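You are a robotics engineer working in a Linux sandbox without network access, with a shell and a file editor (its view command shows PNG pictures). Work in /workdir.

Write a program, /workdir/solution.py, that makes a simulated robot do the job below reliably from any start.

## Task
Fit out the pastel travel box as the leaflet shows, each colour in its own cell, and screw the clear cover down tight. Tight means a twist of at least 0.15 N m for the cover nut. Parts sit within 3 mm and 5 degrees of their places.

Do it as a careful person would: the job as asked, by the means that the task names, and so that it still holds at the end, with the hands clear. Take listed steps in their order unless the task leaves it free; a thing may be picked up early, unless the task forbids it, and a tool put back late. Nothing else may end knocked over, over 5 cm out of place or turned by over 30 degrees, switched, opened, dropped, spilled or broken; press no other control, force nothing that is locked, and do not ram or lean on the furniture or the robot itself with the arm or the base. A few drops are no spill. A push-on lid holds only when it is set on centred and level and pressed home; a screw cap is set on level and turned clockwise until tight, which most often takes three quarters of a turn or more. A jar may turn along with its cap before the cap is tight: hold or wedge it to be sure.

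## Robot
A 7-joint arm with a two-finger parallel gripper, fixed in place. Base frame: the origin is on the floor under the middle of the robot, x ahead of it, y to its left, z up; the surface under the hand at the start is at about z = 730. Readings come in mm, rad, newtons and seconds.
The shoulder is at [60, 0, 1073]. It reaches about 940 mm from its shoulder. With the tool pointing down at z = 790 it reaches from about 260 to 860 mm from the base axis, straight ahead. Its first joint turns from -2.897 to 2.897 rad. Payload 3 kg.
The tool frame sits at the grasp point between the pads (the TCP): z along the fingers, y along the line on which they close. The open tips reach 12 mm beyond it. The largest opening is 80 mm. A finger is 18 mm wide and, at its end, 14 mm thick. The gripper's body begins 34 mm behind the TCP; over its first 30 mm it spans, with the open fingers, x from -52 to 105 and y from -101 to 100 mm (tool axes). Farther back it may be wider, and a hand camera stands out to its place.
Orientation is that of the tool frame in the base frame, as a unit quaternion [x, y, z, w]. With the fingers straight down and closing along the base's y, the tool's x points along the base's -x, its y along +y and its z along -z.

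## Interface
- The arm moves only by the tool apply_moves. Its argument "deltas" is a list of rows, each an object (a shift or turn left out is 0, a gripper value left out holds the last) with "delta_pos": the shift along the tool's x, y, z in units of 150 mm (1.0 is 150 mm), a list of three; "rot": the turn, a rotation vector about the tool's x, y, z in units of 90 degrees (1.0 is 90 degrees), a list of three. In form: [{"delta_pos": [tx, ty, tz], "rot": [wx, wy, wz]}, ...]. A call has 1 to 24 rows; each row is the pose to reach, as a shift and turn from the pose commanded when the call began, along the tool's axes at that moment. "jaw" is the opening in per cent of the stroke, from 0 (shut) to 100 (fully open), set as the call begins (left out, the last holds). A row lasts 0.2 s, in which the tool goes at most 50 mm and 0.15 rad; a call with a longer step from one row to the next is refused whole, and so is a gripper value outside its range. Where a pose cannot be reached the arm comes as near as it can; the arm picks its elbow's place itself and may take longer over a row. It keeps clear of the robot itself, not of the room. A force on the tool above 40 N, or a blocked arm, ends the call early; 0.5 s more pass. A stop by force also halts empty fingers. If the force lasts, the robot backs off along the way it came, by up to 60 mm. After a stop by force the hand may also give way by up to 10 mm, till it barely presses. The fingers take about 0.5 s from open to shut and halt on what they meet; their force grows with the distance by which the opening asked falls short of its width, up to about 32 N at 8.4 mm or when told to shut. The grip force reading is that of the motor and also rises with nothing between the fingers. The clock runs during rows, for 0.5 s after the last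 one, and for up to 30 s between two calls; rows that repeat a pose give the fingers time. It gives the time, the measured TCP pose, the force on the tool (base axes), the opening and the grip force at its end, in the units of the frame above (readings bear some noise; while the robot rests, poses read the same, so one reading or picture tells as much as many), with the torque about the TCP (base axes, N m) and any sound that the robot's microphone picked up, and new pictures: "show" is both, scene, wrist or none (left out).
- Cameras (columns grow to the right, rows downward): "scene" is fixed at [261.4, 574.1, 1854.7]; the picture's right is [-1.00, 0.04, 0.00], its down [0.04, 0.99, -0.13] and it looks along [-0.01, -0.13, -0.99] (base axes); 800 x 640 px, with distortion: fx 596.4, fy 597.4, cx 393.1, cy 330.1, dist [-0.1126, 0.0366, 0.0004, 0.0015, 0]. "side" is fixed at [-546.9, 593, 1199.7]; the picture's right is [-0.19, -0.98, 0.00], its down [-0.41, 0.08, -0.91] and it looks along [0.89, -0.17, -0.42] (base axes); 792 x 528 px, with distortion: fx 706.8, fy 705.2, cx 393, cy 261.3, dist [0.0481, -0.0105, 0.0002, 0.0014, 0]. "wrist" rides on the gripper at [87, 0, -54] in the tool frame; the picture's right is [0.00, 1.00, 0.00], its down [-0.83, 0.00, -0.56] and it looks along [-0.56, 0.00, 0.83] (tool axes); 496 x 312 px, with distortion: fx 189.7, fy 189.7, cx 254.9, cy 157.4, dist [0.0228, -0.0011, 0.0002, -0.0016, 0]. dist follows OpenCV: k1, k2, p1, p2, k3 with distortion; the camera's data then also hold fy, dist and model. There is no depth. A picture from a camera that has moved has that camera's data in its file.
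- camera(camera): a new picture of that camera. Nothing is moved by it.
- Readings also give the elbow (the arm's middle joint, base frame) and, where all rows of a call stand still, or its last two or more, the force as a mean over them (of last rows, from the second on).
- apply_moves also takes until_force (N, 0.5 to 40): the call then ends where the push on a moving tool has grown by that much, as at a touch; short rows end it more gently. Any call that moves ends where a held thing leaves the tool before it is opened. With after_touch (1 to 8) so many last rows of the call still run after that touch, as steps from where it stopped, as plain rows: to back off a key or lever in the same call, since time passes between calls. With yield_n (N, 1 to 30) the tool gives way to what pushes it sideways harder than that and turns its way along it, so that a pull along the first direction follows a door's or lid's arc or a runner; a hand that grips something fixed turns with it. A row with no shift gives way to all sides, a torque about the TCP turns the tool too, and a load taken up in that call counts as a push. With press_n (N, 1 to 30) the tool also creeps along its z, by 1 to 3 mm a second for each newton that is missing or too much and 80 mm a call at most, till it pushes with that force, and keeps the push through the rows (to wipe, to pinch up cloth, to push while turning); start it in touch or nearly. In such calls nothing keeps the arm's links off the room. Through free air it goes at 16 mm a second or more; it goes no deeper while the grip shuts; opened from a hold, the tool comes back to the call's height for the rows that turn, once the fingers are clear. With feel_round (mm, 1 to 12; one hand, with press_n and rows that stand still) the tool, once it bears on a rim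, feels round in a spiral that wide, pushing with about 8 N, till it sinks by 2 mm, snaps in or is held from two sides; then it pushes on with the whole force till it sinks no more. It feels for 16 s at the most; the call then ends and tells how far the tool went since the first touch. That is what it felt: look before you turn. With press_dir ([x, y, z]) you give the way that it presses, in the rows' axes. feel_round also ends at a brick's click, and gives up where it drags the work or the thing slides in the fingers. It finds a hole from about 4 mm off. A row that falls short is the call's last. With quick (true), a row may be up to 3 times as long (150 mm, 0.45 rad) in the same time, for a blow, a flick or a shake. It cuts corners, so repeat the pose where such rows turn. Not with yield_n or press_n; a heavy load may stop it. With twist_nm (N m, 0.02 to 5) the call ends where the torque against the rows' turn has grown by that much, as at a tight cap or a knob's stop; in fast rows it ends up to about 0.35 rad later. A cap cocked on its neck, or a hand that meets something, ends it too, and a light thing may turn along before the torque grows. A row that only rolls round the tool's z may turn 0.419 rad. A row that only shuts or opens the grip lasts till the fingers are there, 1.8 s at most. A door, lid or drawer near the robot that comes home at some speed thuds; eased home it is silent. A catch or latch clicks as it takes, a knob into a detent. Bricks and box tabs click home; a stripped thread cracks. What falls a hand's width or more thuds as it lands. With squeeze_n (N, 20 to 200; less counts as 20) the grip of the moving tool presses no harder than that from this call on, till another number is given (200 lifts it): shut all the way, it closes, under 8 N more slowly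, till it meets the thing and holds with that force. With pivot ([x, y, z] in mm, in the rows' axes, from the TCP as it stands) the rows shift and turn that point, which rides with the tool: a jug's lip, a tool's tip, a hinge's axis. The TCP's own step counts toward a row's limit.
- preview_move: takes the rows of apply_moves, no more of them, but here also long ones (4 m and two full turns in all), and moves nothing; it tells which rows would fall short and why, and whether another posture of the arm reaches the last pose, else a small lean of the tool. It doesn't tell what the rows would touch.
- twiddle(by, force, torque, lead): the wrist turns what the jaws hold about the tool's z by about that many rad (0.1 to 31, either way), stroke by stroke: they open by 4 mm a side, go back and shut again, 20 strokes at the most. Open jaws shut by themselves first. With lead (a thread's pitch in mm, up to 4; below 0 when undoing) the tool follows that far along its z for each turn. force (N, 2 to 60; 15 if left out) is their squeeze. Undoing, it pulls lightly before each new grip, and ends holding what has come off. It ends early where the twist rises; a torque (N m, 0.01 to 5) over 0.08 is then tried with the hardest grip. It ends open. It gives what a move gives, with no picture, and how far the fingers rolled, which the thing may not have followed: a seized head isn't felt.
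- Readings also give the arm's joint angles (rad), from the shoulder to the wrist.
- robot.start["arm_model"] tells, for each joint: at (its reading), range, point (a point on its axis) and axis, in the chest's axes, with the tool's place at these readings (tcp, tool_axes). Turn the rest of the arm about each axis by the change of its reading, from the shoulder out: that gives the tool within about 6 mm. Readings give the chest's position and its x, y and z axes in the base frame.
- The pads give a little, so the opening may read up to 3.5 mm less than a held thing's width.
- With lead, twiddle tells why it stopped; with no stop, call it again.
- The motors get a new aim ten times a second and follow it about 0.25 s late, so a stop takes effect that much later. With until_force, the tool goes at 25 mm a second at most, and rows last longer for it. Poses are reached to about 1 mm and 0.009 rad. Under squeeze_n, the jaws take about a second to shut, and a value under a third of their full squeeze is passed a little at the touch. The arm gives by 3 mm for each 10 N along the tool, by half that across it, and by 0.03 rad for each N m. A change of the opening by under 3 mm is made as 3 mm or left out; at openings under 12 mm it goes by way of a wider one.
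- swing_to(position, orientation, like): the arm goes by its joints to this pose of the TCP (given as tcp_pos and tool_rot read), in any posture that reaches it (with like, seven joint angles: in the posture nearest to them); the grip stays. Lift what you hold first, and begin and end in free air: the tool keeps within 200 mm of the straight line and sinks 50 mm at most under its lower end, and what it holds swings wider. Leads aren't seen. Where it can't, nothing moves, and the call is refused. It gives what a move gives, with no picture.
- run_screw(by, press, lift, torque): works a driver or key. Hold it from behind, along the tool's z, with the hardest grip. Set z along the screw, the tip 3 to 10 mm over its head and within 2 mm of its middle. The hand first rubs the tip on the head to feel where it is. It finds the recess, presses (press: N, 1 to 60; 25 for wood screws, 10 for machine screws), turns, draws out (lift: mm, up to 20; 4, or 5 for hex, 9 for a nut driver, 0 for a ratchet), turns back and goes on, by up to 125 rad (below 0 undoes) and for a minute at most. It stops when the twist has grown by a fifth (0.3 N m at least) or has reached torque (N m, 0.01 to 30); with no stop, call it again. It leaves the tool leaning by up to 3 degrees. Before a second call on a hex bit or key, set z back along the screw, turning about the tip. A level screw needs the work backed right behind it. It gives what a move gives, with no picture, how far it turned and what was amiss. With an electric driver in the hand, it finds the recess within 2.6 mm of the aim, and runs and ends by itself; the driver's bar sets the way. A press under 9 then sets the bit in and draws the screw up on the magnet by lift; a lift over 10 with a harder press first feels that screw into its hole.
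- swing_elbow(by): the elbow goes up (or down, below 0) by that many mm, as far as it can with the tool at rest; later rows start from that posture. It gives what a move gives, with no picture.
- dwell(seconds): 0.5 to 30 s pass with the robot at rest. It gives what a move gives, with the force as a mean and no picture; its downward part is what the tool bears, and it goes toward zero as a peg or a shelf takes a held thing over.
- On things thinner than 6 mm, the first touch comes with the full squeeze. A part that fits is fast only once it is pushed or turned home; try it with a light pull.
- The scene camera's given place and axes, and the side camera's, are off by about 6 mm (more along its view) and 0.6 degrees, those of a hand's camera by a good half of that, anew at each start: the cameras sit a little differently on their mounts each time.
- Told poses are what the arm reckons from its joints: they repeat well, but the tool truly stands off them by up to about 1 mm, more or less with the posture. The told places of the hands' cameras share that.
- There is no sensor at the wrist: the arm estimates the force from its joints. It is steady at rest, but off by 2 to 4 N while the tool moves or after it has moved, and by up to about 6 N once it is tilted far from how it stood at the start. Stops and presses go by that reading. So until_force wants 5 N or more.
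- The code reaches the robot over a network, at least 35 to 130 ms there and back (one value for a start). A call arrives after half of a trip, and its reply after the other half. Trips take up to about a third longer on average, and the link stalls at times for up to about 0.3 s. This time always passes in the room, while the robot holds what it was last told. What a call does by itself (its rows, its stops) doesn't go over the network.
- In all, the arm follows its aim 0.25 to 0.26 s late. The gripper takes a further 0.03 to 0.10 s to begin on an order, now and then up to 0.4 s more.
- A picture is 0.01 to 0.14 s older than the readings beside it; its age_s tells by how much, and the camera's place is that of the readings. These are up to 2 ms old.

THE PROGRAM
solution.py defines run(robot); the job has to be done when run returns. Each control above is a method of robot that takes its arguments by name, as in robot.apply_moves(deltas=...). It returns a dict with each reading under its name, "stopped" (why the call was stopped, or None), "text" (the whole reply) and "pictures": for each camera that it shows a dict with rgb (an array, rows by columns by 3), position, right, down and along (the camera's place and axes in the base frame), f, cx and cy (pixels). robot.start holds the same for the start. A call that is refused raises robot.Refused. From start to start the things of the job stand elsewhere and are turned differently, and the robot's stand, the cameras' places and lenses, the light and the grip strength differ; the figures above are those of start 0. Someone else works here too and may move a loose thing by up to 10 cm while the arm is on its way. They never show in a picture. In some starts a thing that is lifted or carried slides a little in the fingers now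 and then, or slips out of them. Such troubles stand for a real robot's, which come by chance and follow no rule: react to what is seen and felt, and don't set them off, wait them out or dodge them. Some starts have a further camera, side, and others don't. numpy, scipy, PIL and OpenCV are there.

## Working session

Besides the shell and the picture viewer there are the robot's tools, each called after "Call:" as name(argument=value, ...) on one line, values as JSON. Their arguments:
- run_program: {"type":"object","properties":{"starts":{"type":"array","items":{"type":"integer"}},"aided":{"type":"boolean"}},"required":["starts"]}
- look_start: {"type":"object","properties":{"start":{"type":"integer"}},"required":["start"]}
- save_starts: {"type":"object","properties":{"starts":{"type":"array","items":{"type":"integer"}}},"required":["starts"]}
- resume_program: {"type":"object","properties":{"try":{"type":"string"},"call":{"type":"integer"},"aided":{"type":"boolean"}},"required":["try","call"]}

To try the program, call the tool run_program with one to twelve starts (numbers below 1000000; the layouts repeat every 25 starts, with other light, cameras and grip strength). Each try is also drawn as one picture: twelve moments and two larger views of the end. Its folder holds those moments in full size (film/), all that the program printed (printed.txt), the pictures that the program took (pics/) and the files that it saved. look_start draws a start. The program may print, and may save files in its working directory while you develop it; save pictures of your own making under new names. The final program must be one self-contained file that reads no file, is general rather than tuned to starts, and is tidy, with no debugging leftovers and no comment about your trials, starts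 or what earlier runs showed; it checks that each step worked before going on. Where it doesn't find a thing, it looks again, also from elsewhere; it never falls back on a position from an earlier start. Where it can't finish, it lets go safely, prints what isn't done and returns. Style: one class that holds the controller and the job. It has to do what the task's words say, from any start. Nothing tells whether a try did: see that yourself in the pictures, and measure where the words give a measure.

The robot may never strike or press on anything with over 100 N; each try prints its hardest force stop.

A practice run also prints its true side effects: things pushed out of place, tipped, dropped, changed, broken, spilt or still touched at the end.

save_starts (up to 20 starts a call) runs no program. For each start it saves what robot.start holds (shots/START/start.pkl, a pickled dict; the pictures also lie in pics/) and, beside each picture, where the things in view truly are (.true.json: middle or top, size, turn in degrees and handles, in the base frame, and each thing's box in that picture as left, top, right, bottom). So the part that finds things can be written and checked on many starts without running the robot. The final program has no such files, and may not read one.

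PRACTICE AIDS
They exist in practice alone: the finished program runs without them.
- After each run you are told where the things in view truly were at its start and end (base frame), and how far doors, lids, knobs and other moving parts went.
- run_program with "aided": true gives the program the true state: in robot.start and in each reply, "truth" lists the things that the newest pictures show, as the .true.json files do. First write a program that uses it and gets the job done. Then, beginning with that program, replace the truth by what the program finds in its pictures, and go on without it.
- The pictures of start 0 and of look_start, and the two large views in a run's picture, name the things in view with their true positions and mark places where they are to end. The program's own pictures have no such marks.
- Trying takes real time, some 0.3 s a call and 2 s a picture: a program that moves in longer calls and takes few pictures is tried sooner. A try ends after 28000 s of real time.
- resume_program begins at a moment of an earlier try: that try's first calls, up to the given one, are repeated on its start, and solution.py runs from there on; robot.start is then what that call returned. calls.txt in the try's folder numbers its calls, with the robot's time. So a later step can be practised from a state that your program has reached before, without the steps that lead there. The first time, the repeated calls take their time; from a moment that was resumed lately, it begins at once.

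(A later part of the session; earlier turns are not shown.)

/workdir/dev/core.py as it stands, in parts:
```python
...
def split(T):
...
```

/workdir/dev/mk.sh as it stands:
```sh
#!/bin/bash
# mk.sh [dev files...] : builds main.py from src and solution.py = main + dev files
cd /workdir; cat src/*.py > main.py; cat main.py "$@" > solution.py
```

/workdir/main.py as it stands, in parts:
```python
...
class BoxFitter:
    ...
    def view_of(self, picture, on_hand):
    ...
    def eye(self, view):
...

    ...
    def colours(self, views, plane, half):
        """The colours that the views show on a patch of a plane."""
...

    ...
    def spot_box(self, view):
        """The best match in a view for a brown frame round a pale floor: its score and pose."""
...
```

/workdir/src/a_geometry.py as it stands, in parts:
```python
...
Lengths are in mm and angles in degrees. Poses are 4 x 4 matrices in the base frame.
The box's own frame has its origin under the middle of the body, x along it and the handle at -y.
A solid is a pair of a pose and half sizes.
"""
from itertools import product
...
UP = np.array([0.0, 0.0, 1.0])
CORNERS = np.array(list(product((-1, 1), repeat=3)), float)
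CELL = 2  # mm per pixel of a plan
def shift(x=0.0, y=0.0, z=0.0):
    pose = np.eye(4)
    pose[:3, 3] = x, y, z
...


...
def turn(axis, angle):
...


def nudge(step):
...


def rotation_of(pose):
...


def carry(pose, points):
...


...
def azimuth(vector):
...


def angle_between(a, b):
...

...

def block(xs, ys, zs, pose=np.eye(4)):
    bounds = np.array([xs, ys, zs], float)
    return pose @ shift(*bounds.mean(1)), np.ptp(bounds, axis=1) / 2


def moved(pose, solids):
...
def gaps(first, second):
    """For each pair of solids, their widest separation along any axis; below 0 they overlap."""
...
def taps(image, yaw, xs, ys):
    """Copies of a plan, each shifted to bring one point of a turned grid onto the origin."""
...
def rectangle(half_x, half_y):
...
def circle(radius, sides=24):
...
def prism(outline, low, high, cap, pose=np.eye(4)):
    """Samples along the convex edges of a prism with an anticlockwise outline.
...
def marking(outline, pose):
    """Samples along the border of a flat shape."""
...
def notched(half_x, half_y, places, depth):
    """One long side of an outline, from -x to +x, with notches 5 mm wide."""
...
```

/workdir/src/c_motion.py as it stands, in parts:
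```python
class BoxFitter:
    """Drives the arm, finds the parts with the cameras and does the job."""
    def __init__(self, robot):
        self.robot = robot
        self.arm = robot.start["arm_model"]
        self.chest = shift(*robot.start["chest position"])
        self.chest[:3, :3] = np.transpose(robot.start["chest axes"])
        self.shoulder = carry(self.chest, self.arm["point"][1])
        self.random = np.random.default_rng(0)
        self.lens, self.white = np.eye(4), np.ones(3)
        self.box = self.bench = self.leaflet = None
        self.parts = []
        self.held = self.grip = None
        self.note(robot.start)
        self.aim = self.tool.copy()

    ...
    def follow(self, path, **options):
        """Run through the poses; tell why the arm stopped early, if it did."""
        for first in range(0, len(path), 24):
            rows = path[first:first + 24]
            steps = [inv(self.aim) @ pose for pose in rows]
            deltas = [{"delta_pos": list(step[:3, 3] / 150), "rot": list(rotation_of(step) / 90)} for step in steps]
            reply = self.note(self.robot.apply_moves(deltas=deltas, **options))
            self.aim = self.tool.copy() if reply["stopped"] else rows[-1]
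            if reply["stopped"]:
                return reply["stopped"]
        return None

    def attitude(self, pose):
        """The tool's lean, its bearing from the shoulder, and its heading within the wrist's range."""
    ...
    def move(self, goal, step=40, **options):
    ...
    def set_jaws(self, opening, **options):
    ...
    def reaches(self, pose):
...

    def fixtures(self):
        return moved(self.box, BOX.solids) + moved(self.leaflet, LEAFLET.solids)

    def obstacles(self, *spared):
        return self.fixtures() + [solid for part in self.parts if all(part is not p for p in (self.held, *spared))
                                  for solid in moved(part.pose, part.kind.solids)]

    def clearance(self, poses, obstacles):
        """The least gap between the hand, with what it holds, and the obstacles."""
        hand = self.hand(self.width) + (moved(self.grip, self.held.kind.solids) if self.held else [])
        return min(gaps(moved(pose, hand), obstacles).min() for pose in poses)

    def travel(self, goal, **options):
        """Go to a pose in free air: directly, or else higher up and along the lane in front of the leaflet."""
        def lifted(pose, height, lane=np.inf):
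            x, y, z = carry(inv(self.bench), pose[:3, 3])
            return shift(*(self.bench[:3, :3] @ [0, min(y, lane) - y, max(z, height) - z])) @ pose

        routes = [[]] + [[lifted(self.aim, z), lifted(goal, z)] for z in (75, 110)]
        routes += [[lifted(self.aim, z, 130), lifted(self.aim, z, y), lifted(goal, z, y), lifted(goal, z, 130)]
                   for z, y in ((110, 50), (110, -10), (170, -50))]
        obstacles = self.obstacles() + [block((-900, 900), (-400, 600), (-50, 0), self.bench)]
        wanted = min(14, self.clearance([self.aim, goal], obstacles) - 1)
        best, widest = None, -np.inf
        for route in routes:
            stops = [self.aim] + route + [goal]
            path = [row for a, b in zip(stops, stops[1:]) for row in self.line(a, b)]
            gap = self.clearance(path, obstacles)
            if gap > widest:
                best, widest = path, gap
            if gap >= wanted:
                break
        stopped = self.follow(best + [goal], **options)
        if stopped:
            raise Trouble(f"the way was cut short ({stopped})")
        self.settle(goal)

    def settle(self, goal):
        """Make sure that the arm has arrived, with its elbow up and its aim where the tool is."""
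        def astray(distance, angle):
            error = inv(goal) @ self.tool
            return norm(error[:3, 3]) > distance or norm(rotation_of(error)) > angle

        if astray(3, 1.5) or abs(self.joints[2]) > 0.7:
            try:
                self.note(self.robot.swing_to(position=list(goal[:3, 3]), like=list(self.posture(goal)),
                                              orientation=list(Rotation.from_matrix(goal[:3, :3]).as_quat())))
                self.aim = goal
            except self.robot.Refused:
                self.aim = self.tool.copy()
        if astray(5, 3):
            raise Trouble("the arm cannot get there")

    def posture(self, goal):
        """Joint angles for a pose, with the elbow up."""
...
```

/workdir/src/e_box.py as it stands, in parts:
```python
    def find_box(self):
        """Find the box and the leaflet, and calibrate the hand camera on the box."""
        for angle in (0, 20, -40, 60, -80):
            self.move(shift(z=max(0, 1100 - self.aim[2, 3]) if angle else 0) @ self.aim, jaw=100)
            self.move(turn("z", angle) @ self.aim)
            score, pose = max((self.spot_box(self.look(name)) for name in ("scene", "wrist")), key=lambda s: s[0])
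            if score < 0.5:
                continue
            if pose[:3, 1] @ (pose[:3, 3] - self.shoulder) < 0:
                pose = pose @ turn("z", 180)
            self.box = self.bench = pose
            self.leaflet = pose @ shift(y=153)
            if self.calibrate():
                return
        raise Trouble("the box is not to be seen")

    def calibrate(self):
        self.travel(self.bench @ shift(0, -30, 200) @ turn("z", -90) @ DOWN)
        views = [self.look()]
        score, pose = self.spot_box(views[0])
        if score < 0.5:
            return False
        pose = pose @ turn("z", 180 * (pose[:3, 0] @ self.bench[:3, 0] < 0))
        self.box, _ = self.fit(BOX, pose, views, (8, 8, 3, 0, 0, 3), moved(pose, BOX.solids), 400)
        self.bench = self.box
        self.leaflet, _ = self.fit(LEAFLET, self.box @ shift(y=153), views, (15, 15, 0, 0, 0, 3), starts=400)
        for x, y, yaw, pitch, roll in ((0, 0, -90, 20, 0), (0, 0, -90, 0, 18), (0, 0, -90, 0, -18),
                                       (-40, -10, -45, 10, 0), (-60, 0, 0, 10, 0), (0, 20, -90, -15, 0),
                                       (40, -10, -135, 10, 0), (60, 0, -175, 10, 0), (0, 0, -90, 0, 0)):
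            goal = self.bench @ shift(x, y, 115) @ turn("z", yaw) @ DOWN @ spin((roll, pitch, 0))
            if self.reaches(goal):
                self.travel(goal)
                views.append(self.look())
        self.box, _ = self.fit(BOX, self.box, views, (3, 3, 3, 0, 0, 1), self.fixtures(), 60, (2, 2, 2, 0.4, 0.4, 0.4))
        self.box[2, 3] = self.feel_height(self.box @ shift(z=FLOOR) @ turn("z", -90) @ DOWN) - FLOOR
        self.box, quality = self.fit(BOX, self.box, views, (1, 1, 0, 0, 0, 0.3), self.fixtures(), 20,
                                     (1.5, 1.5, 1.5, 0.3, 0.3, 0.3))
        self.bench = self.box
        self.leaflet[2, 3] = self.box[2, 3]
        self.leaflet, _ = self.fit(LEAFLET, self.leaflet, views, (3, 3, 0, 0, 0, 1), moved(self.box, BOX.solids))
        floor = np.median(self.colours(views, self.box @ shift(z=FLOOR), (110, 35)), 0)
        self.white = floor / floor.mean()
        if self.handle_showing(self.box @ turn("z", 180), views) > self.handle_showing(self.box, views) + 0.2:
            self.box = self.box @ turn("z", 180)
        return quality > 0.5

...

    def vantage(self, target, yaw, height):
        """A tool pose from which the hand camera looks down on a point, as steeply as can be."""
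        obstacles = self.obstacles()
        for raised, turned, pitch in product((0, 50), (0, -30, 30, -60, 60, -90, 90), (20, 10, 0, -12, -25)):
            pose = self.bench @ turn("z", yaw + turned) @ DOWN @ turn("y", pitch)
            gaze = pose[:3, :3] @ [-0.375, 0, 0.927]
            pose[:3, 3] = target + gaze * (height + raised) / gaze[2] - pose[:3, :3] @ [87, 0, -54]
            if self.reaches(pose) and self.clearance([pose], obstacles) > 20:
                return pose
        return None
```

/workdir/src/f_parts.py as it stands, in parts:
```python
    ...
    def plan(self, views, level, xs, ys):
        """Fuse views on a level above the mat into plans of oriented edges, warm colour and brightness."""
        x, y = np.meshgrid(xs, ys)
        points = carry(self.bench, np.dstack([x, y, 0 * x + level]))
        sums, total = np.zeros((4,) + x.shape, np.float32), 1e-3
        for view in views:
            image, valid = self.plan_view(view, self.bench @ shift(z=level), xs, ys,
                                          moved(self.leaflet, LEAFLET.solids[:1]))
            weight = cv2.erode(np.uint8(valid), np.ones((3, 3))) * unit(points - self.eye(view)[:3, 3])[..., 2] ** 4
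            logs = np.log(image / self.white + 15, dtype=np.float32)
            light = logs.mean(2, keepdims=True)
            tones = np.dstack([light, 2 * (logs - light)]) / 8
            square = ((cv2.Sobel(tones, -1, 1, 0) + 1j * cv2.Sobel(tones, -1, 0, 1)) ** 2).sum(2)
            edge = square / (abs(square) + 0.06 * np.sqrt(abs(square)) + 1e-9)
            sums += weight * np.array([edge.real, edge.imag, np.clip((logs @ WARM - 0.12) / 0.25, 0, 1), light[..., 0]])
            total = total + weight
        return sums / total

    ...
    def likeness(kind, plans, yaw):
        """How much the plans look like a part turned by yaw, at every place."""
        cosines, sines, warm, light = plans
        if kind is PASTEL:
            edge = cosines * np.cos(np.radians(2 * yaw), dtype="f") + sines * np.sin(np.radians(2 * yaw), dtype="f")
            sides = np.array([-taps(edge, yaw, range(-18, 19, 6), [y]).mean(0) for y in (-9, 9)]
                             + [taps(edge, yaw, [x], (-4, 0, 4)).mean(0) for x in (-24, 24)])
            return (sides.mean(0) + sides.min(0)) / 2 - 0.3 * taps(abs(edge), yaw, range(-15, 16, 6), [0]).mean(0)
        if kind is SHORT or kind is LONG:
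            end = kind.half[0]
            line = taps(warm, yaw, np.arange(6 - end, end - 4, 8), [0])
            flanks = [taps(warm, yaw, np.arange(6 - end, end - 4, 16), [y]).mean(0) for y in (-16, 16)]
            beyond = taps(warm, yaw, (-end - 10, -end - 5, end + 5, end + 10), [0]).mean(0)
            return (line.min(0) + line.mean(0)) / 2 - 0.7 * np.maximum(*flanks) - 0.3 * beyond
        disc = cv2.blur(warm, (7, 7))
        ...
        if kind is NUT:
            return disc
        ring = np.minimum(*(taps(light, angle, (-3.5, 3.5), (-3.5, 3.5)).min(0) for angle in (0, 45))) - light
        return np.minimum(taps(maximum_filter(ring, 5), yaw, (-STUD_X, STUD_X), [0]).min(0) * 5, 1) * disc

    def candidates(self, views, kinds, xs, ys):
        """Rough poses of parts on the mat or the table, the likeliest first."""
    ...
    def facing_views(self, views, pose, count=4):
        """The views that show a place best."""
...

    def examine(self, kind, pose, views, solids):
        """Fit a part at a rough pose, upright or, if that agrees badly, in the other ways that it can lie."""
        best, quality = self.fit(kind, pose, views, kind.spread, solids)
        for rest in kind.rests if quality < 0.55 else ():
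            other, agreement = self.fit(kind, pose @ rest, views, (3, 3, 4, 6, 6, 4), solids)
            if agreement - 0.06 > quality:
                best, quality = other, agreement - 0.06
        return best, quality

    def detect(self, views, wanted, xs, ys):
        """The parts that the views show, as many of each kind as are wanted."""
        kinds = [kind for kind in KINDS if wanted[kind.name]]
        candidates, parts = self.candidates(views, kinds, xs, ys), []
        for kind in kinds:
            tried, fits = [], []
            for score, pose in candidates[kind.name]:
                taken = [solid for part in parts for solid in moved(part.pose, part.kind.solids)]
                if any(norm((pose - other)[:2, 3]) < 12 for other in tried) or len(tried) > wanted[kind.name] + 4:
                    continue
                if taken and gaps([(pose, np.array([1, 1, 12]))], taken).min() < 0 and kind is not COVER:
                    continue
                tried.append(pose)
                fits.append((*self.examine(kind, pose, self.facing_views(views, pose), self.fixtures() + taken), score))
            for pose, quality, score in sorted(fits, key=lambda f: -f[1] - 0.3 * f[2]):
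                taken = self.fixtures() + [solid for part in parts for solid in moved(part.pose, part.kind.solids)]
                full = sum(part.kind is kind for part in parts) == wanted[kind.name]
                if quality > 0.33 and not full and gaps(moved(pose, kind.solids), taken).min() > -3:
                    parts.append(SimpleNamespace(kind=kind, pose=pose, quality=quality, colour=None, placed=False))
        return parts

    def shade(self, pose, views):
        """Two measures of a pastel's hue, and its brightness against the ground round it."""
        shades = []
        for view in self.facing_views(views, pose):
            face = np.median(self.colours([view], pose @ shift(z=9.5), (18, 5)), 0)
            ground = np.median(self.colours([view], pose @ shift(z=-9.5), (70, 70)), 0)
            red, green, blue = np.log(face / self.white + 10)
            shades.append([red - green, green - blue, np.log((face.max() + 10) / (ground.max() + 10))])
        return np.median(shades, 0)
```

```bash
cd /workdir && cp -r src /tmp/src_v1 && python - <<'E'
s=open('src/a_geometry.py').read()
s=s.replace('''The box's own frame has its origin under the middle of the body, x along it and the handle at -y.
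''','''The box's own frame has its origin under the middle of the body, x along it and the handle at -y.
The bench's frame lies on the middle of the mat, with the leaflet at +y.
''')
s=s.replace('''def block(xs''','''def uprighting(pose):
    """The quarter turns about a pose's x that bring its z nearest to upright."""
    return turn("x", 90 * round(np.arctan2(-pose[2, 1], pose[2, 2]) / (np.pi / 2)))


def block(xs''')
open('src/a_geometry.py','w').write(s)
E
cat > src/b_constants.py <<'E'
def outward(limit, step):
    return [0] + [sign * value for value in range(step, limit + 1, step) for sign in (1, -1)]


def holding(top, depths, sides, offsets=(0,), rolls=(0,), pitch=30):
    """The ways to pinch a thing from above, each with its cost, the plainest first.

    A side is a yaw, the width across it and a cost. The first depth and offset are the best.
    """
    return sorted((cost + 0.4 * (depths[0] - depth) + 0.02 * abs(offset - offsets[0]) + 0.06 * np.hypot(roll, tilt),
                   yaw, width, offset, top - depth, roll, tilt)
                  for depth, (yaw, width, cost), offset, roll, tilt
                  in product(depths, sides, offsets, rolls, outward(pitch, 10)))


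DOWN = turn("x", 180)
TIP = 12
TABLE_Z, MAT_X, MAT_STEP = 730, 420, 8.3
FLOOR, DIVIDER_TOP, RIM, STUD_X = 9, 25, 30, 144
SHORT_SLOTS, LONG_SLOTS = (-64, 0, 64), (19, -19)
# In the leaflet's order; log ratios of red to green, of green to blue, and of brightness to the ground's.
SHADES = dict(yellow=(0.12, 1.3, 0.55), orange=(0.55, 0.96, 0.55), red=(1.21, 0.04, 0.42), pink=(0.39, -0.21, 0.55),
              green=(-0.7, 0.79, 0.2), teal=(-1.27, -0.04, 0.18), blue=(-0.52, -0.75, 0.3), purple=(0.55, -0.9, 0.2),
              white=(0, -0.03, 0.55), grey=(0, -0.09, 0.08), brown=(0.37, 0.27, -0.1), black=(0, -0.1, -0.8))

WARM, BRIGHT = np.array([1.0, 0.0, -1.0]), np.ones(3)
WELL = notched(126, 55, SHORT_SLOTS, 5) + [(y, -x) for x, y in notched(55, 126, (-19, 19), 5)[1:-1]]
WELL += [(-x, -y) for x, y in WELL]
BOX = SimpleNamespace(
    tone=WARM,
    edges=np.concatenate([prism(rectangle(160, 67), 0, RIM, 12), prism(WELL, FLOOR, RIM, 12)]),
    solids=[block((-160, 160), (-67, 67), (0, FLOOR)),
            block((-160, 160), (55, 67), (0, RIM)), block((-160, 160), (-67, -55), (0, RIM)),
            block((126, 160), (-67, 67), (0, RIM)), block((-160, -126), (-67, 67), (0, RIM)),
            block((141, 147), (-3, 3), (RIM, 50)), block((-147, -141), (-3, 3), (RIM, 50)),
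            block((-52, 52), (-88, -67), (8, 22))])
BOARD = shift(-19.3, 152.6, 6) @ turn("x", 60) @ shift(0, 150, 0)
LEAFLET = SimpleNamespace(
    tone=BRIGHT,
    edges=marking(rectangle(211.5, 150), BOARD),
    solids=[block((-212, 212), (-152, 152), (-6, 0), BOARD), block((-170, 130), (163, 323), (0, 12))])
MAT = SimpleNamespace(
    tone=None,
    edges=prism(rectangle(MAT_X, 275), -MAT_STEP, 0, 100, shift(y=75)),
    solids=[block((-MAT_X, MAT_X), (-200, 350), (-50, 0)), block((-900, 900), (-400, 600), (-50, -MAT_STEP))])
HOLDERS = [block((x - 7, x + 7), (y - 11, y + 11), (0, 4))
           for x, y in [*product((-246, -155, -94, -3, 59, 150), [118]), *product((-101, 101), (-119, -155))]]

# entry: how far over its place a part is clear of the box; slack: how high it may stop and still be in.
DIVIDER = dict(tone=WARM, levels=[9], rise=4, rests=[turn("x", angle) for angle in (0, 90, -90)],
               symmetry=180, entry=29, slack=2.5, lean=22)
FACES = [(0, 4, 0), (180, 4, 0)]
SHORT = SimpleNamespace(
    name="short divider", half=np.array([59, 2, 8]), yaw_step=4, **DIVIDER,
    holds=holding(8, (9, 7, 5), FACES, outward(45, 5), outward(27, 3), 20),
    edges=prism([(-59, -8), (59, -8)] + notched(59, 8, (-19, 19), -8)[::-1], -2, 2, 16, turn("x", 90)))
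LONG = SimpleNamespace(
    name="long divider", half=np.array([130, 2, 8]), yaw_step=2, **DIVIDER,
    holds=holding(8, (9, 7, 5), FACES, (46, 38, 30, 20, 0, -30, 80, -80), outward(27, 3), 20),
    edges=prism(notched(130, -8, SHORT_SLOTS, 8) + [(130, 8), (-130, 8)], -2, 2, 16, turn("x", 90)))
FLAT_HOLDS = holding(2, [3], [(0, 16, 0), (180, 16, 0)], outward(40, 10), pitch=20)
PASTEL = SimpleNamespace(
    name="pastel", half=np.array([25, 9.5, 9.5]), tone=None, levels=[17, 9], rise=8, yaw_step=10,
    rests=[turn("x", 22), turn("x", -22), turn("y", 12), turn("y", -12)], symmetry=180, entry=30, lean=22,
    holds=holding(9.5, (7, 5, 3), [(0, 19, 0), (180, 19, 0), (90, 50, 1), (270, 50, 1)], outward(8, 8), outward(12, 6)),
    edges=prism(rectangle(24.4, 8.9), -8.9, 8.9, 18))
NUT = SimpleNamespace(
    name="nut", half=np.array([12.2, 12.2, 7]), tone=None, levels=[9], rise=4, yaw_step=180,
    rests=[turn("z", yaw) @ turn("y", 55) for yaw in range(0, 360, 45)], symmetry=30, entry=24, slack=9, lean=12,
    holds=holding(6.3, (10, 7), [(yaw, 24.5, 0) for yaw in range(0, 360, 10)], pitch=60),
    edges=np.concatenate([prism(circle(12.1), -3, 6.3, 20), marking(circle(3.4, 12), shift(z=6.3))]))
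KNOB = prism(circle(10.4), 11, 21.8, 20)
COVER = SimpleNamespace(
    name="cover", half=np.array([160, 67, 2]), tone=None, levels=[4], rise=2, yaw_step=2,
    rests=[], symmetry=180, entry=28, slack=2.5, lean=12,
    holds=holding(22, [15], [(yaw, 21, abs(yaw % 180 - 82) / 20) for yaw in range(7, 360, 15)], pitch=20),
    edges=np.concatenate([KNOB[KNOB[:, 0, 2] > 11.1]] + [marking(circle(radius, 14), shift(x, 0, 2))
                                                        for x in (-STUD_X, STUD_X) for radius in (3.3, 7)]))
KINDS = (LONG, SHORT, COVER, PASTEL, NUT)
for _kind in KINDS:
    _kind.solids = [(np.eye(4), _kind.half)] + [block((-11, 11), (-11, 11), (2, 24))] * (_kind is COVER)


def leaflet_steps():
    """The parts in the leaflet's order, each with its place in the box."""
    steps = [(SHORT, None, shift(x, 0, FLOOR + 8) @ turn("z", 90)) for x in SHORT_SLOTS]
    steps += [(LONG, None, shift(0, y, FLOOR + 8)) for y in LONG_SLOTS]
    steps += [(PASTEL, colour, shift(x, y, FLOOR + 9.5))
              for colour, (y, x) in zip(SHADES, product((38, 0, -38), (-96, -32, 32, 96)))]
    steps += [(COVER, None, shift(z=RIM + 2))] + [(NUT, None, shift(x, 0, RIM + 11)) for x in (STUD_X, -STUD_X)]
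    return [SimpleNamespace(kind=kind, colour=colour, place=place, done=False) for kind, colour, place in steps]


class Trouble(Exception):
    """A step did not work."""


E
python - <<'E'
s=open('/workdir/src/c_motion.py').read()
s=s.replace('''        self.box = self.bench = self.leaflet = None
        self.parts = []
''','''        self.box = self.bench = None
        self.steps, self.parts = leaflet_steps(), []
''')
s=s.replace('''            self.aim = self.tool.copy() if reply["stopped"] else rows[-1]
            if reply["stopped"]:
                return reply["stopped"]
''','''            self.aim = rows[-1].copy()
            if reply["stopped"]:
                columns = slice(3 if norm(rotation_of(inv(self.aim) @ self.tool)) < 2 else 0, 4)
                self.aim[:, columns] = self.tool[:, columns]
                return reply["stopped"]
''')
a=s.index('    def fixtures(self):'); b=s.index('    def clearance(')
s=s[:a]+'''    def fixtures(self):
        """The solids of the leaflet, and of the box with what is in it."""
        return moved(self.bench, LEAFLET.solids) + moved(self.box, BOX.solids + [
            solid for step in self.steps if step.done for solid in moved(step.place, step.kind.solids)])

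    def scenery(self, spared=None):
        """All that can hide a thing."""
        return self.fixtures() + [solid for part in self.parts if part is not self.held and part is not spared
                                  for solid in moved(part.pose, part.kind.solids)]

    def obstacles(self, spared=None):
        return self.scenery(spared) + moved(self.bench, MAT.solids + HOLDERS)

'''+s[b:]
s=s.replace('''        obstacles = self.obstacles() + [block((-900, 900), (-400, 600), (-50, 0), self.bench)]
''','''        obstacles = self.obstacles()
''')
a=s.index('        if astray(3, 1.5) or'); b=s.index('        if astray(5, 3)')
s=s[:a]+'''        awkward = astray(5, 2) or abs(self.joints[2]) > 0.7
        if awkward or astray(1.1, 0.55):
            try:
                self.note(self.robot.swing_to(position=list(goal[:3, 3]),
                                              orientation=list(Rotation.from_matrix(goal[:3, :3]).as_quat()),
                                              like=list(self.posture(goal) if awkward else self.joints)))
            except self.robot.Refused:
                self.aim = self.tool.copy()
'''+s[b:]
open('/workdir/src/c_motion.py','w').write(s)

s=open('/workdir/src/e_box.py').read()
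s=s.replace('''            self.leaflet = pose @ shift(y=153)
''','')
s=s.replace('''        self.bench = self.box
        self.leaflet, _ = self.fit(LEAFLET, self.box @ shift(y=153), views, (15, 15, 0, 0, 0, 3), starts=400)
''','''        self.bench, _ = self.fit(LEAFLET, self.box, views, (15, 15, 0, 0, 0, 3), starts=400)
''')
s=s.replace("goal = self.bench @ shift(x, y, 115)","goal = self.box @ shift(x, y, 115)")
s=s.replace("60, (2, 2, 2, 0.4, 0.4, 0.4))","60, (2, 2, 4, 0.4, 0.4, 0.4))")
s=s.replace('''        self.bench = self.box
        self.leaflet[2, 3] = self.box[2, 3]
        self.leaflet, _ = self.fit(LEAFLET, self.leaflet, views, (3, 3, 0, 0, 0, 1), moved(self.box, BOX.solids))
''','''        self.bench[2, 3] = self.box[2, 3]
        self.bench, _ = self.fit(LEAFLET, self.bench, views, (3, 3, 0, 0, 0, 1), moved(self.box, BOX.solids))
''')
a=s.index('    def vantage(')
s=s[:a]+'''    def track_box(self, views, spread=(3, 3, 0, 0, 0, 1.5)):
        """Correct the box's pose from new views."""
        held = moved(self.tool @ self.grip, self.held.kind.solids) if self.held else []
        pose, quality = self.fit(BOX, self.box, views, spread, self.scenery() + held, 80)
        if quality < 0.3:
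            raise Trouble("the box is not where it was")
        self.box = pose

    def regain_box(self):
        """Look at the box from above, and search for it if it has been moved."""
        self.travel(self.vantage(self.box[:3, 3], -90, 240))
        views = [self.look()]
        pose, quality = self.fit(BOX, self.box, views, (4, 4, 0, 0, 0, 2), self.fixtures())
        if quality < 0.45:
            other = self.spot_box(views[0])[1]
            other = other @ turn("z", 180 * (other[:3, 0] @ self.box[:3, 0] < 0))
            other[2, 3] = self.box[2, 3]
            other, agreement = self.fit(BOX, other, views, (8, 8, 0, 0, 0, 3), moved(other, BOX.solids), 400)
            pose = other if agreement > quality else pose
        self.box = pose

    def vantage(self, target, yaw, height):
        """A tool pose from which the hand camera looks down on a point, as steeply as can be."""
        obstacles = self.obstacles()
        for raised, turned, pitch in product((0, 50, 110), outward(180, 30), (20, 10, 0, -12, -25)):
            pose = self.bench @ turn("z", yaw + turned) @ DOWN @ turn("y", pitch)
            gaze = pose[:3, :3] @ [-0.375, 0, 0.927]
            pose[:3, 3] = target + gaze * (height + raised) / gaze[2] - pose[:3, :3] @ [87, 0, -54]
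            if self.reaches(pose) and self.clearance([pose], obstacles) > 20:
                return pose
        raise Trouble("there is no place to look from")

    # ---- the loose parts ----

'''
open('/workdir/src/e_box.py','w').write(s)

s=open('/workdir/src/f_parts.py').read()
s=s.replace("moved(self.leaflet, LEAFLET.solids[:1])","moved(self.bench, LEAFLET.solids[:1])")
s=s.replace("return np.minimum(taps(maximum_filter(ring, 5), yaw, (-STUD_X, STUD_X), [0]).min(0) * 5, 1) * disc",
 "return np.clip(taps(maximum_filter(ring, 5), yaw, (-STUD_X, STUD_X), [0]).min(0) * 5, 0, 1) * disc")
a=s.index('    def examine('); b=s.index('    def shade(')
s=s[:a]+'''    def examine(self, kind, pose, views, solids):
        """Fit a part at a rough pose: level on the ground or, where that is doubtful, as else it may lie."""
        quarter = uprighting(pose) if kind in (SHORT, LONG) else np.eye(4)
        axes = abs(quarter[:3, :3])
        outside = abs(carry(inv(self.bench), pose[:3, 3])[0]) - MAT_X
        upright = shift(*pose[:3, 3]) @ turn("z", azimuth(pose[:3, 0]))
        level = upright @ inv(quarter)
        level[2, 3] = self.bench[2, 3] - MAT_STEP * (outside > 0) + axes[:, 2] @ kind.half
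        spread = np.r_[axes @ (3, 3, 0.7), axes @ (0.3, 0.3, min(4, 200 / kind.half[0]))]
        best, quality = self.fit(kind, level, views, spread, solids)
        on_edge = abs(outside) < kind.half[0]
        if quality < 0.5 or on_edge:
            handicap, freedom = 0.02 if on_edge else 0.08, min(6, 400 / kind.half[0])
            for guess in [pose] + [upright @ rest for rest in kind.rests]:
                other, agreement = self.fit(kind, guess, views, (3, 3, 4, 6, freedom, freedom), solids)
                if agreement - handicap > quality:
                    best, quality = other, agreement - handicap
        return best @ uprighting(best) if kind is PASTEL else best, quality

    def detect(self, views, xs, ys):
        """The parts still to be fitted that the views show."""
        kinds = [kind for kind in KINDS if any(step.kind is kind and not step.done for step in self.steps)]
        candidates, self.parts = self.candidates(views, kinds, xs, ys), []
        for kind in kinds:
            wanted = [step.colour for step in self.steps if step.kind is kind and not step.done]
            taken = self.scenery()
            occupied = [solid for solid in taken if solid[1] is not COVER.half]
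            occupied += moved(self.bench, HOLDERS) * (kind is NUT)
            tried, fits = [], []
            for score, pose in candidates[kind.name]:
                fresh = all(norm((pose - other)[:2, 3]) > 12 for other in tried) and len(tried) < len(wanted) + 5
                if fresh and gaps([(pose, np.array([2, 2, 4]))], occupied).min() > 0:
                    tried.append(pose)
                    fits.append((*self.examine(kind, pose, self.facing_views(views, pose), taken), score))
            found = []
            for pose, quality, score in sorted(fits, key=lambda f: -f[1] - 0.3 * f[2]):
                if quality > 0.33 and gaps(moved(pose, kind.solids), taken).min() > -3:
                    found.append(SimpleNamespace(kind=kind, pose=pose, quality=quality, colour=None))
                    taken = taken + moved(pose, kind.solids)
            self.parts += self.name_colours(found, wanted, views) if kind is PASTEL else found[:len(wanted)]

    def name_colours(self, pastels, colours, views):
        """Match pastels with colours one to one, leaving out those that look like none."""
        misfits = np.array([[self.misfit(shade, colour) for colour in colours]
                            for shade in (self.shade(part.pose, views) for part in pastels)]).reshape(-1, len(colours))
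        costs = np.minimum(misfits, 0.5) - 0.6 * np.array([part.quality for part in pastels])[:, None]
        for row, column in zip(*linear_sum_assignment(costs)):
            pastels[row].colour = colours[column] if misfits[row, column] < 0.5 else None
        return [part for part in pastels if part.colour]

    @staticmethod
    def misfit(shade, colour):
        return norm((shade - SHADES[colour]) * (1, 0.7, 0.6))

    def survey(self):
        """Look over the whole bench and find the loose parts anew."""
        views = []
        for x, y, yaw in ([(x, 110, -90) for x in (0, 250, 430)] + [(x, -110, -90) for x in (430, 250, 0, -250, -480)]
                          + [(x, 110, -90) for x in (-250, -480)] + [(x, 0, 0) for x in range(-540, 441, 140)]):
            try:
                self.travel(self.vantage(carry(self.bench, (x, y, 10)), yaw, 230))
                views.append(self.look())
            except Trouble:
                continue
        self.detect(views, np.arange(-660, 500, CELL), np.arange(-206, 290, CELL))

'''+s[b:].rstrip()+'\n\n'
open('/workdir/src/f_parts.py','w').write(s)
E
cat > src/g_hands.py <<'E'
    # ---- taking and setting down ----

    def seat(self, kind, grip, place):
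        """The tool pose that puts a part at its place with that grip, if the hand has room there."""
        width = 2 * abs(grip[1, :3]) @ (kind.half if kind is not COVER else (0, 0, 0))
        hand, obstacles = self.hand(max(width + 9, self.release_opening(kind))), self.fixtures()
        poses = [self.box @ place @ turn("z", yaw) @ inv(grip) for yaw in range(0, 360, kind.symmetry)]
        for pose in sorted(poses, key=lambda p: abs(self.attitude(p)[2] - self.attitude(self.aim)[2])):
            if kind is PASTEL:
                lowest = min(carry(pose @ finger, CORNERS * half)[:, 2].min() for finger, half in hand[:2])
                pose = shift(z=self.box[2, 3] + RIM + 1.2 - lowest) @ pose
            if (angle_between(pose[:3, 2], -UP) < kind.lean and self.reaches(pose)
                    and gaps(moved(pose, hand), obstacles).min() > 0.5):
                return pose
        return None

    @staticmethod
    def release_opening(kind):
        return 36 if kind in (COVER, NUT) else 28 if kind is PASTEL else 14

    def plan_grasp(self, part, place):
        """The best way to take a part: with room for the hand, and if possible fit for its place."""
        kind, obstacles = part.kind, self.obstacles(part)
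        quarter = uprighting(part.pose) if kind in (SHORT, LONG) else np.eye(4)
        height = abs(quarter[:3, 2]) @ kind.half
        best = SimpleNamespace(cost=np.inf)
        for cost, yaw, width, offset, level, roll, pitch in FLAT_HOLDS if height < kind.half[2] else kind.holds:
            if cost >= best.cost:
                break
            side = quarter @ turn("z", yaw)
            pinch = shift(offset, 0, level) @ DOWN @ turn("y", pitch) @ shift(z=-TIP)
            tool = part.pose @ side @ shift(z=-height) @ turn("x", roll) @ shift(z=height) @ pinch
            cost += abs(self.attitude(tool)[2] - 200) / 1000 + angle_between(tool[:3, 2], -UP) / 100
            if cost >= best.cost or not self.reaches(tool) or not self.reaches(tool @ shift(z=-45)):
                continue
            opening = width + max(10, 4 + 4 * height * abs(np.sin(np.radians(roll))))
            hand = self.hand(opening)
            gap = gaps(moved(tool, hand) + moved(tool @ shift(z=-20), hand), obstacles).min()
            cost += 1.5 * max(0, 3 - gap)
            if gap > 0.3 and cost < best.cost:
                grip = inv(side @ pinch)
                direct = width < 30 and self.seat(kind, grip, place) is not None
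                if cost + 4 * (not direct) < best.cost:
                    best = SimpleNamespace(cost=cost + 4 * (not direct), tool=tool, grip=grip, width=width,
                                           opening=opening, direct=direct, gap=gap)
        if best.cost == np.inf:
            raise Trouble(f"the hand cannot get at the {kind.name}")
        return best

    def locate(self, part, views):
        """Correct a part's pose from close views."""
        pose, quality = self.examine(part.kind, part.pose, views, self.scenery(part))
        if quality < 0.35 or part.colour and self.misfit(self.shade(pose, views), part.colour) > 0.6:
            raise Trouble(f"the {part.kind.name} is not where it was")
        part.pose, part.quality = pose, quality

    def take(self, part, place):
        """Pick a part up; tell whether this grip will do for its place."""
        grasp = self.plan_grasp(part, place)
        heading = azimuth((inv(self.bench) @ grasp.tool)[:3, 0])
        aside = 50 * (part.kind in (SHORT, LONG)) * (1 if self.attitude(grasp.tool)[2] < 200 else -1)
        self.travel(self.vantage(part.pose[:3, 3], heading + aside, 130 + part.kind.half[0] / 3),
                    jaw=grasp.opening / 0.8)
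        views = [self.look()]
        self.locate(part, views)
        for _ in range(3):
            grasp = self.plan_grasp(part, place)
            self.travel(grasp.tool @ shift(z=-45), jaw=grasp.opening / 0.8)
            before = part.pose
            views = views[:1] + [self.look()]
            self.locate(part, views)
            correction = part.pose @ inv(before)
            if norm(carry(correction, grasp.tool[:3, 3]) - grasp.tool[:3, 3]) < 2 and part.kind is NUT:
                correction = shift(*(part.pose - before)[:3, 3])
            if norm(rotation_of(correction)) < 3 and norm((part.pose - before)[:3, 3]) < 2:
                break
        goal = correction @ grasp.tool
        self.move(goal @ shift(z=-22))
        if self.move(goal, 5, until_force=8) and norm((goal - self.tool)[:3, 3]) > 2.5:
            raise Trouble(f"the fingers met something on their way to the {part.kind.name}")
        missed = (inv(self.tool) @ goal)[:3, 3]
        self.set_jaws(0)
        if not grasp.width - 3.5 < self.width < grasp.width + 2.5 or self.width < 1.5:
            raise Trouble(f"the fingers did not close on the {part.kind.name}")
        self.held, self.grip = part, shift(missed[0], 0, missed[2]) @ grasp.grip
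        if self.follow([goal @ shift(z=-z) for z in (3, 8, 16, 30, 45)]):
            raise Trouble(f"the {part.kind.name} did not come up")
        return grasp.direct

    def measure_grip(self, view, spread):
        """Correct where the held part sits in the fingers; give how far its corners have shifted."""
        kind = self.held.kind
        model = SimpleNamespace(tone=kind.tone, edges=kind.edges @ self.grip[:3, :3].T)
        origin = self.tool @ shift(*self.grip[:3, 3])
        pose, quality = self.fit(model, origin, [view], spread, moved(origin @ inv(origin) @ self.tool @ self.grip,
                                                                       kind.solids[1:]))
        if quality < 0.25:
            return 0
        grip = inv(self.tool) @ pose @ inv(origin) @ self.tool @ self.grip
        change = norm(carry(grip, CORNERS * kind.half) - carry(self.grip, CORNERS * kind.half), axis=1).max()
        self.grip = grip
        return change

    def release(self, opening):
        """Open the fingers and draw them back."""
        self.set_jaws(opening)
        self.held = self.grip = None
        self.follow([shift(z=z) @ self.aim for z in (5, 15, 40)])

    def set_down(self, pose):
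        """Put the held part down at a pose on the bench."""
        part, goal = self.held, pose @ inv(self.grip)
        self.travel(shift(z=40) @ goal)
        self.move(shift(z=10) @ goal)
        self.move(shift(z=-3) @ goal, 3, until_force=5)
        part.pose = pose
        self.release(self.width + 9)

    def free_pose(self, poses, room):
        """The first of the poses at which the held part has room and the hand can put it."""
        kind, scenery = self.held.kind, self.scenery() + moved(self.bench, HOLDERS)
        hand, obstacles = self.hand(self.width + 9), self.obstacles()
        for pose in poses:
            tool = pose @ inv(self.grip)
            if (self.reaches(tool) and gaps(moved(pose, kind.solids), scenery).min() > room
                    and gaps(moved(tool, hand), obstacles).min() > 0.3
                    and gaps(moved(tool, hand[2:]), obstacles).min() > 4):
                return pose
        return None

    def park(self):
        """Set the held part down on a free and handy spot of the mat, to take it anew."""
        kind = self.held.kind
        now = self.tool @ self.grip
        quarter = uprighting(now) if kind in (SHORT, LONG) else np.eye(4)
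        height, heading = abs(quarter[:3, 2]) @ kind.half, azimuth((inv(self.bench) @ now)[:3, 0])
        here = carry(inv(self.bench), now[:3, 3])[:2]
        reach = MAT_X - 30 - kind.half[0]
        spots = sorted(product(np.arange(-reach, reach, 20), range(-170, 61, 20)),
                       key=lambda spot: norm(spot) + norm(spot - here) / 2)
        for room in (30, 18, 6):
            poses = (self.bench @ shift(x, y, height) @ turn("z", heading + yaw) @ inv(quarter)
                     for (x, y), yaw in product(spots, outward(180, 30)))
            pose = self.free_pose((pose for pose in poses if carry(inv(self.bench) @ pose, CORNERS * kind.half)
                                   [:, 1].min() > -195), room)
            if pose is not None:
                return self.set_down(pose)
        raise Trouble(f"there is no room to put the {kind.name} down")

    def stand_up(self):
        """Let a divider that is held flat tip off the mat's edge, and push it upright against that edge."""
        part = self.held
        here = carry(inv(self.bench), self.tool[:3, 3])
        down = np.sign((self.tool @ self.grip)[2, 1])
        span = part.kind.half[0]
        spots = sorted(product((-1, 1), np.arange(span - 190, 280 - span, 15)),
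                       key=lambda spot: abs(spot[0] * MAT_X - here[0]) / 4 + abs(spot[1]))
        poses = [self.bench @ shift(side * (MAT_X + 3), y, 2) @ turn("z", -90 * side * down) @ turn("x", 90 * down)
                 for side, y in spots]
        pose = next((p for room in (45, 25, 10) if (p := self.free_pose(poses, room)) is not None), None)
        if pose is None:
            raise Trouble("there is no room at the mat's edge")
        x, y, _ = carry(inv(self.bench), pose[:3, 3])
        self.travel(self.vantage(pose[:3, 3], -90, 150))
        view = self.look()
        edge = self.fit(MAT, self.bench, [view], (2, 0, 0, 0, 0, 0), self.scenery())[0]
        self.measure_grip(view, (3, 0.3, 1, 0.3, 2, 0.3))
        self.set_down(edge @ inv(self.bench) @ pose)
        wall = edge @ shift(np.sign(x) * MAT_X, y, -MAT_STEP) @ turn("z", 90 - 90 * np.sign(x))
        pushes = [wall @ shift(13, 0, 1.5) @ turn("z", yaw) @ DOWN @ shift(z=-TIP) for yaw in (0, 180)]
        pushes = [push for push in pushes if self.reaches(push)]
        if not pushes:
            raise Trouble("the mat's edge is out of reach")
        away = wall[:3, 0]
        self.travel(shift(*(away * 16 + UP * 45)) @ pushes[0], jaw=0)
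        self.move(shift(*(away * 16)) @ pushes[0], 5, until_force=6)
        self.move(shift(*(away * -1.5)) @ pushes[0], 2, until_force=7)
        self.follow([shift(*(away * out + UP * up)) @ self.aim for out, up in ((2, 0), (6, 0), (10, 10), (10, 45))])
        part.pose = wall @ shift(2.5, 0, 8) @ turn("z", 90)

E
cat > src/h_job.py <<'E'
    # ---- the job ----

    def present(self, step):
        """Bring the held part just over its place; give the tool pose that seats it."""
        def goal():
            pose = self.seat(step.kind, self.grip, step.place)
            if pose is None:
                raise Trouble(f"the {step.kind.name} does not sit well in the fingers")
            return pose

        def above(height):
            pose = goal()
            sunk = (self.box @ step.place - pose @ self.grip)[2, 3]
            return shift(z=step.kind.entry + height + sunk) @ pose

        turning = 1.5 if step.kind is COVER else 0.3
        self.travel(above(50))
        view = self.look()
        self.track_box([view])
        self.measure_grip(view, (3, 0.4, 3, 0.3, 4, turning))
        for _ in range(3):
            self.travel(above(0))
            view = self.look()
            self.track_box([view], (0.8, 0.8, 0, 0, 0, 0.3))
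            if self.measure_grip(view, (2, 0.4, 2, 0.3, 3, turning)) < 2:
                break
        self.move(above(-4))
        return goal()

    def insert(self, kind, goal):
        """Lower the held part, feeling round for the opening wherever it catches."""
        for reach in (0, 1.2, 1.2, 2, 2, 3):
            if reach:
                part, angles = self.aim @ self.grip, np.radians(np.arange(22) * 50)
                radii = reach * np.minimum(1, 0.3 + np.arange(22) / 14)
                sway = 0 if kind is NUT else np.degrees(0.7 / kind.half[0])
                path = [nudge((r * np.cos(a), r * np.sin(a), -2, 0, 0, sway * r * np.sin(a * 0.45)))
                        for a, r in zip(angles, radii)] + [shift(z=-2)]
                self.follow([part @ row @ inv(self.grip) for row in path])
            stopped = self.move(shift(z=goal[2, 3] - self.aim[2, 3] - 3) @ self.aim, 4, until_force=6)
            if self.width < 1.5:
                raise Trouble(f"the {kind.name} left the fingers")
            if not stopped or self.tool[2, 3] - goal[2, 3] < kind.slack:
                return
        self.move(shift(z=goal[2, 3] + kind.entry + 10 - self.aim[2, 3]) @ self.aim, 5)
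        raise Trouble(f"the {kind.name} does not go in")

    def press(self, step, along):
        """Push on a divider's top with the shut fingers; give how far it stands proud."""
        poses = [self.box @ step.place @ shift(along, 0, 8) @ turn("z", yaw) @ DOWN @ shift(z=-TIP) for yaw in (0, 180)]
        pose = min(filter(self.reaches, poses), key=lambda p: abs(self.attitude(p)[2] - self.attitude(self.aim)[2]))
        self.travel(shift(z=28) @ pose, jaw=0)
        self.move(shift(z=14) @ pose)
        self.move(shift(z=-4) @ pose, 3, until_force=8)
        proud = self.tool[2, 3] - pose[2, 3]
        self.move(shift(z=28) @ pose)
        return proud

    def inspect(self, step):
        """Look at a part in the box; give its pose relative to its place, or None if it is not there."""
        self.travel(self.vantage((self.box @ step.place)[:3, 3], azimuth((inv(self.bench) @ self.aim)[:3, 0]),
                                 110 + step.kind.half[0] / 2))
        views = [self.look()]
        self.track_box(views)
        pose, quality = self.fit(step.kind, self.box @ step.place, views, (2.5, 2.5, 0.5, 0.3, 0.3, 2), self.scenery())
        return inv(self.box @ step.place) @ pose if quality > 0.3 else None

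    def tighten(self, step):
        """Turn a nut on its stud down till it is tight."""
        height = self.tool[2, 3]
        for _ in range(8):
            pose = self.box @ step.place
            pose = shift(*pose[:2, 3], height) @ turn("z", self.attitude(pose @ DOWN)[1] + 180) @ DOWN
            self.travel(shift(z=45) @ pose, jaw=36 / 0.8)
            self.track_box([self.look()], (5, 5, 0, 0, 0, 2))
            pose[:2, 3] = (self.box @ step.place)[:2, 3]
            self.move(shift(z=20) @ pose)
            self.move(pose, 5, until_force=8)
            reply = self.note(self.robot.twiddle(by=25, force=15, torque=0.22, lead=1))
            self.aim, height = self.tool.copy(), self.tool[2, 3]
            self.move(shift(z=30) @ self.aim, 10)
            if "twist" in (reply["stopped"] or "") and abs(reply["fingers rolled"]) < 1:
                return
        raise Trouble("the nut does not get tight")

    def choose(self, step):
        """The loose part for a step; of several, the one nearest to the leaflet."""
        parts = [part for part in self.parts if part.kind is step.kind and part.colour == step.colour]
        if not parts:
            raise Trouble(f"the {step.colour or ''} {step.kind.name} is not to be seen")
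        return max(parts, key=lambda part: carry(inv(self.bench), part.pose[:3, 3])[1] - 1000 * (
            step.kind is SHORT and abs(carry(inv(self.bench), part.pose[:3, 3])[0]) > 240))

    def install(self, step):
        kind, part = step.kind, self.choose(step)
        for _ in range(3):
            if self.take(part, step.place):
                break
            if kind in (SHORT, LONG) and abs(self.grip[1, 2]) > 0.7:
                self.stand_up()
            else:
                self.park()
        else:
            raise Trouble(f"there is no good grip on the {kind.name}")
        goal = self.present(step)
        if kind is PASTEL:
            self.move(goal, 4, until_force=6)
        else:
            self.insert(kind, goal)
        height = self.tool[2, 3]
        self.release(self.release_opening(kind))
        self.parts = [other for other in self.parts if other is not part]
        if kind is NUT:
            self.tool[2, 3] = height
            self.tighten(step)
        elif kind in (SHORT, LONG):
            if max(abs(self.press(step, sign * kind.half[0] * 0.7)) for sign in (1, -1)) > 2:
                raise Trouble(f"the {kind.name} is not home")
        if self.inspect(step) is None:
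            raise Trouble(f"the {kind.name} is not in its place")
        step.done = True

    def recover(self):
        """Empty the hand and find out anew where things are."""
        if self.held and self.width > 1.5:
            self.move(shift(z=30) @ self.aim, 10)
            self.park()
        self.held = self.grip = None
        self.set_jaws(min(80, self.width + 8))
        self.move(shift(z=60) @ self.aim, 15)
        self.regain_box()
        self.survey()

    def work(self):
        self.find_box()
        self.survey()
        for step in self.steps:
            for attempt in range(3):
                try:
                    if attempt:
                        self.recover()
                    self.install(step)
                    break
                except Trouble as trouble:
                    print(trouble)
            else:
                return


def run(robot):
    BoxFitter(robot).work()
E
cat > dev/log.py <<'E'


import pickle, time, traceback
np.set_printoptions(precision=1,suppress=True,linewidth=200)
class Dev(BoxFitter):
    def __init__(s,robot):
        s.log=[]; s.tag=''; s.t0=time.time(); s.time=0; s.calls=0; s.dbg=open('dbg.txt','w',buffering=1); s.states=[]; s.depth=0; super().__init__(robot); s.calls=0
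    def p(s,*a): print(f'{s.calls:4d} {s.time:6.1f}',' '*s.depth,*a,file=s.dbg)
    def note(s,r):
        s.time=r['time_s']; s.reply=r; s.calls+=1; super().note(r)
        snd=[l for l in r['text'].split('\n') if 'sound' in l.lower()]
        if s.bench is not None and (r['stopped'] or snd or 'strokes' in r): s.p('STOP' if r['stopped'] else 'note',s.inb(s.tool),'F',s.box[:3,:3].T@s.force,'w',s.width,(r['stopped'] or '')[:90],snd or '',r.get('fingers rolled',''))
        return r
    def look(s,camera='wrist'):
        o=s.robot.camera(camera=camera); s.calls+=1; p=o['pictures'][camera]; v=s.view_of(p,camera=='wrist'); v.n=len(s.log)
        s.log.append(dict(p,tool=s.tool,width=s.width,cam=camera,tag=s.tag,truth=o.get('truth'),time=s.time,box=s.box,grip=s.grip,held=s.held and s.held.kind.name,done=[t.done for t in s.steps])); return v
    def fmt(s,L): return f"[{L[0,3]:.1f} {L[1,3]:.1f} {L[2,3]:.1f} | {azimuth(L[:3,0]):.1f} p{np.degrees(np.arcsin(np.clip(L[2,0],-1,1))):.1f} r{np.degrees(np.arctan2(L[2,1],abs(L[2,2]))):.1f}]"
    def loc(s,T): return s.fmt(inv(s.bench)@T)
    def inb(s,T): return s.fmt(inv(s.box)@T)
    def save(s):
        pickle.dump(dict(log=s.log,box=s.box,bench=s.bench,lens=s.lens,white=s.white,start={k:v for k,v in s.robot.start.items() if k!='pictures'}),open('log.pkl','wb'))
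    def snap(s):
        s.states.append(dict(call=s.calls,box=s.box,bench=s.bench,lens=s.lens,white=s.white,aim=s.aim,done=[t.done for t in s.steps],parts=[(p.kind.name,p.colour,p.pose,p.quality) for p in s.parts]))
        pickle.dump(s.states,open('states.pkl','wb'))
    def fit(s,kind,pose,views,*a,**k):
        r=super().fit(kind,pose,views,*a,**k); s.q=r[1]; return r
    def settle(s,g):
        e=inv(g)@s.tool; c=s.calls; super().settle(g)
        if s.calls>c and (norm(e[:3,3])>2 or abs(s.joints[2])>.6): s.p('settle',s.loc(g),e[:3,3],rotation_of(e),s.joints)
    def find_box(s):
        super().find_box(); s.p('box',s.loc(s.box),'lens',s.lens[:3,3],rotation_of(s.lens))
    def survey(s):
        s.tag='survey'; super().survey(); s.p('survey',len(s.parts),'to pic',len(s.log)-1)
        for p in s.parts: s.p('   ',p.colour or p.kind.name,round(p.quality,2),s.loc(p.pose))
    def plan_grasp(s,part,place):
        t=time.time(); g=super().plan_grasp(part,place); s.g=g; s.gt=time.time()-t; return g
    def locate(s,part,views):
        try: super().locate(part,views)
        finally: s.p('locate',[v.n for v in views],s.loc(part.pose),round(part.quality,2))
    def take(s,part,place):
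        s.tag='take'
        try: return super().take(part,place)
        finally:
            if hasattr(s,'g'): s.p('take',s.loc(s.g.tool),f'gap {s.g.gap:.1f} cost {s.g.cost:.1f} direct {s.g.direct} t {s.gt:.1f} w {s.width}',s.fmt(s.grip) if s.held else '')
    def track_box(s,views,*a):
        b=s.box
        try: super().track_box(views,*a)
        finally: s.p('box',[v.n for v in views],s.fmt(inv(b)@s.box),round(s.q,2))
    def measure_grip(s,view,*a):
        r=super().measure_grip(view,*a); s.p('grip',view.n,s.fmt(s.grip),round(s.q,2),round(r,1)); return r
    def present(s,step):
        s.tag='present'; g=super().present(step); s.p('goal',s.inb(g),'off',s.fmt(inv(g)@s.tool)); return g
    def press(s,*a):
        r=super().press(*a); s.p('proud',round(r,1)); return r
    def inspect(s,step):
        s.tag='inspect'; r=super().inspect(step); s.p('inspect',len(s.log)-1,r is not None and s.fmt(r),round(s.q,2)); return r
    def set_down(s,pose):
        s.p('set down',s.loc(pose)); super().set_down(pose)
    def install(s,step):
        s.snap(); s.p('==',s.steps.index(step) if False else [t is step for t in s.steps].index(True),step.colour or step.kind.name,f'real {time.time()-s.t0:.0f}'); s.depth=2
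        try: super().install(step)
        except Trouble as t: s.p('TROUBLE',t); raise
        finally: s.depth=0
    def recover(s):
        s.p('== recover'); s.tag='recover'
        try: super().recover()
        except Trouble as t: s.p('TROUBLE',t); raise
def run(robot):
    s=Dev(robot)
    try: s.work()
    except Exception: s.p(traceback.format_exc()); raise
    finally: s.save(); print('done',sum(t.done for t in s.steps),'real',round(time.time()-s.t0))
E
dev/mk.sh dev/log.py; python -c "import main; print(len(main.SHORT.holds),len(main.NUT.holds),len(main.PASTEL.holds))"
```

```text
10830 936 1260
```

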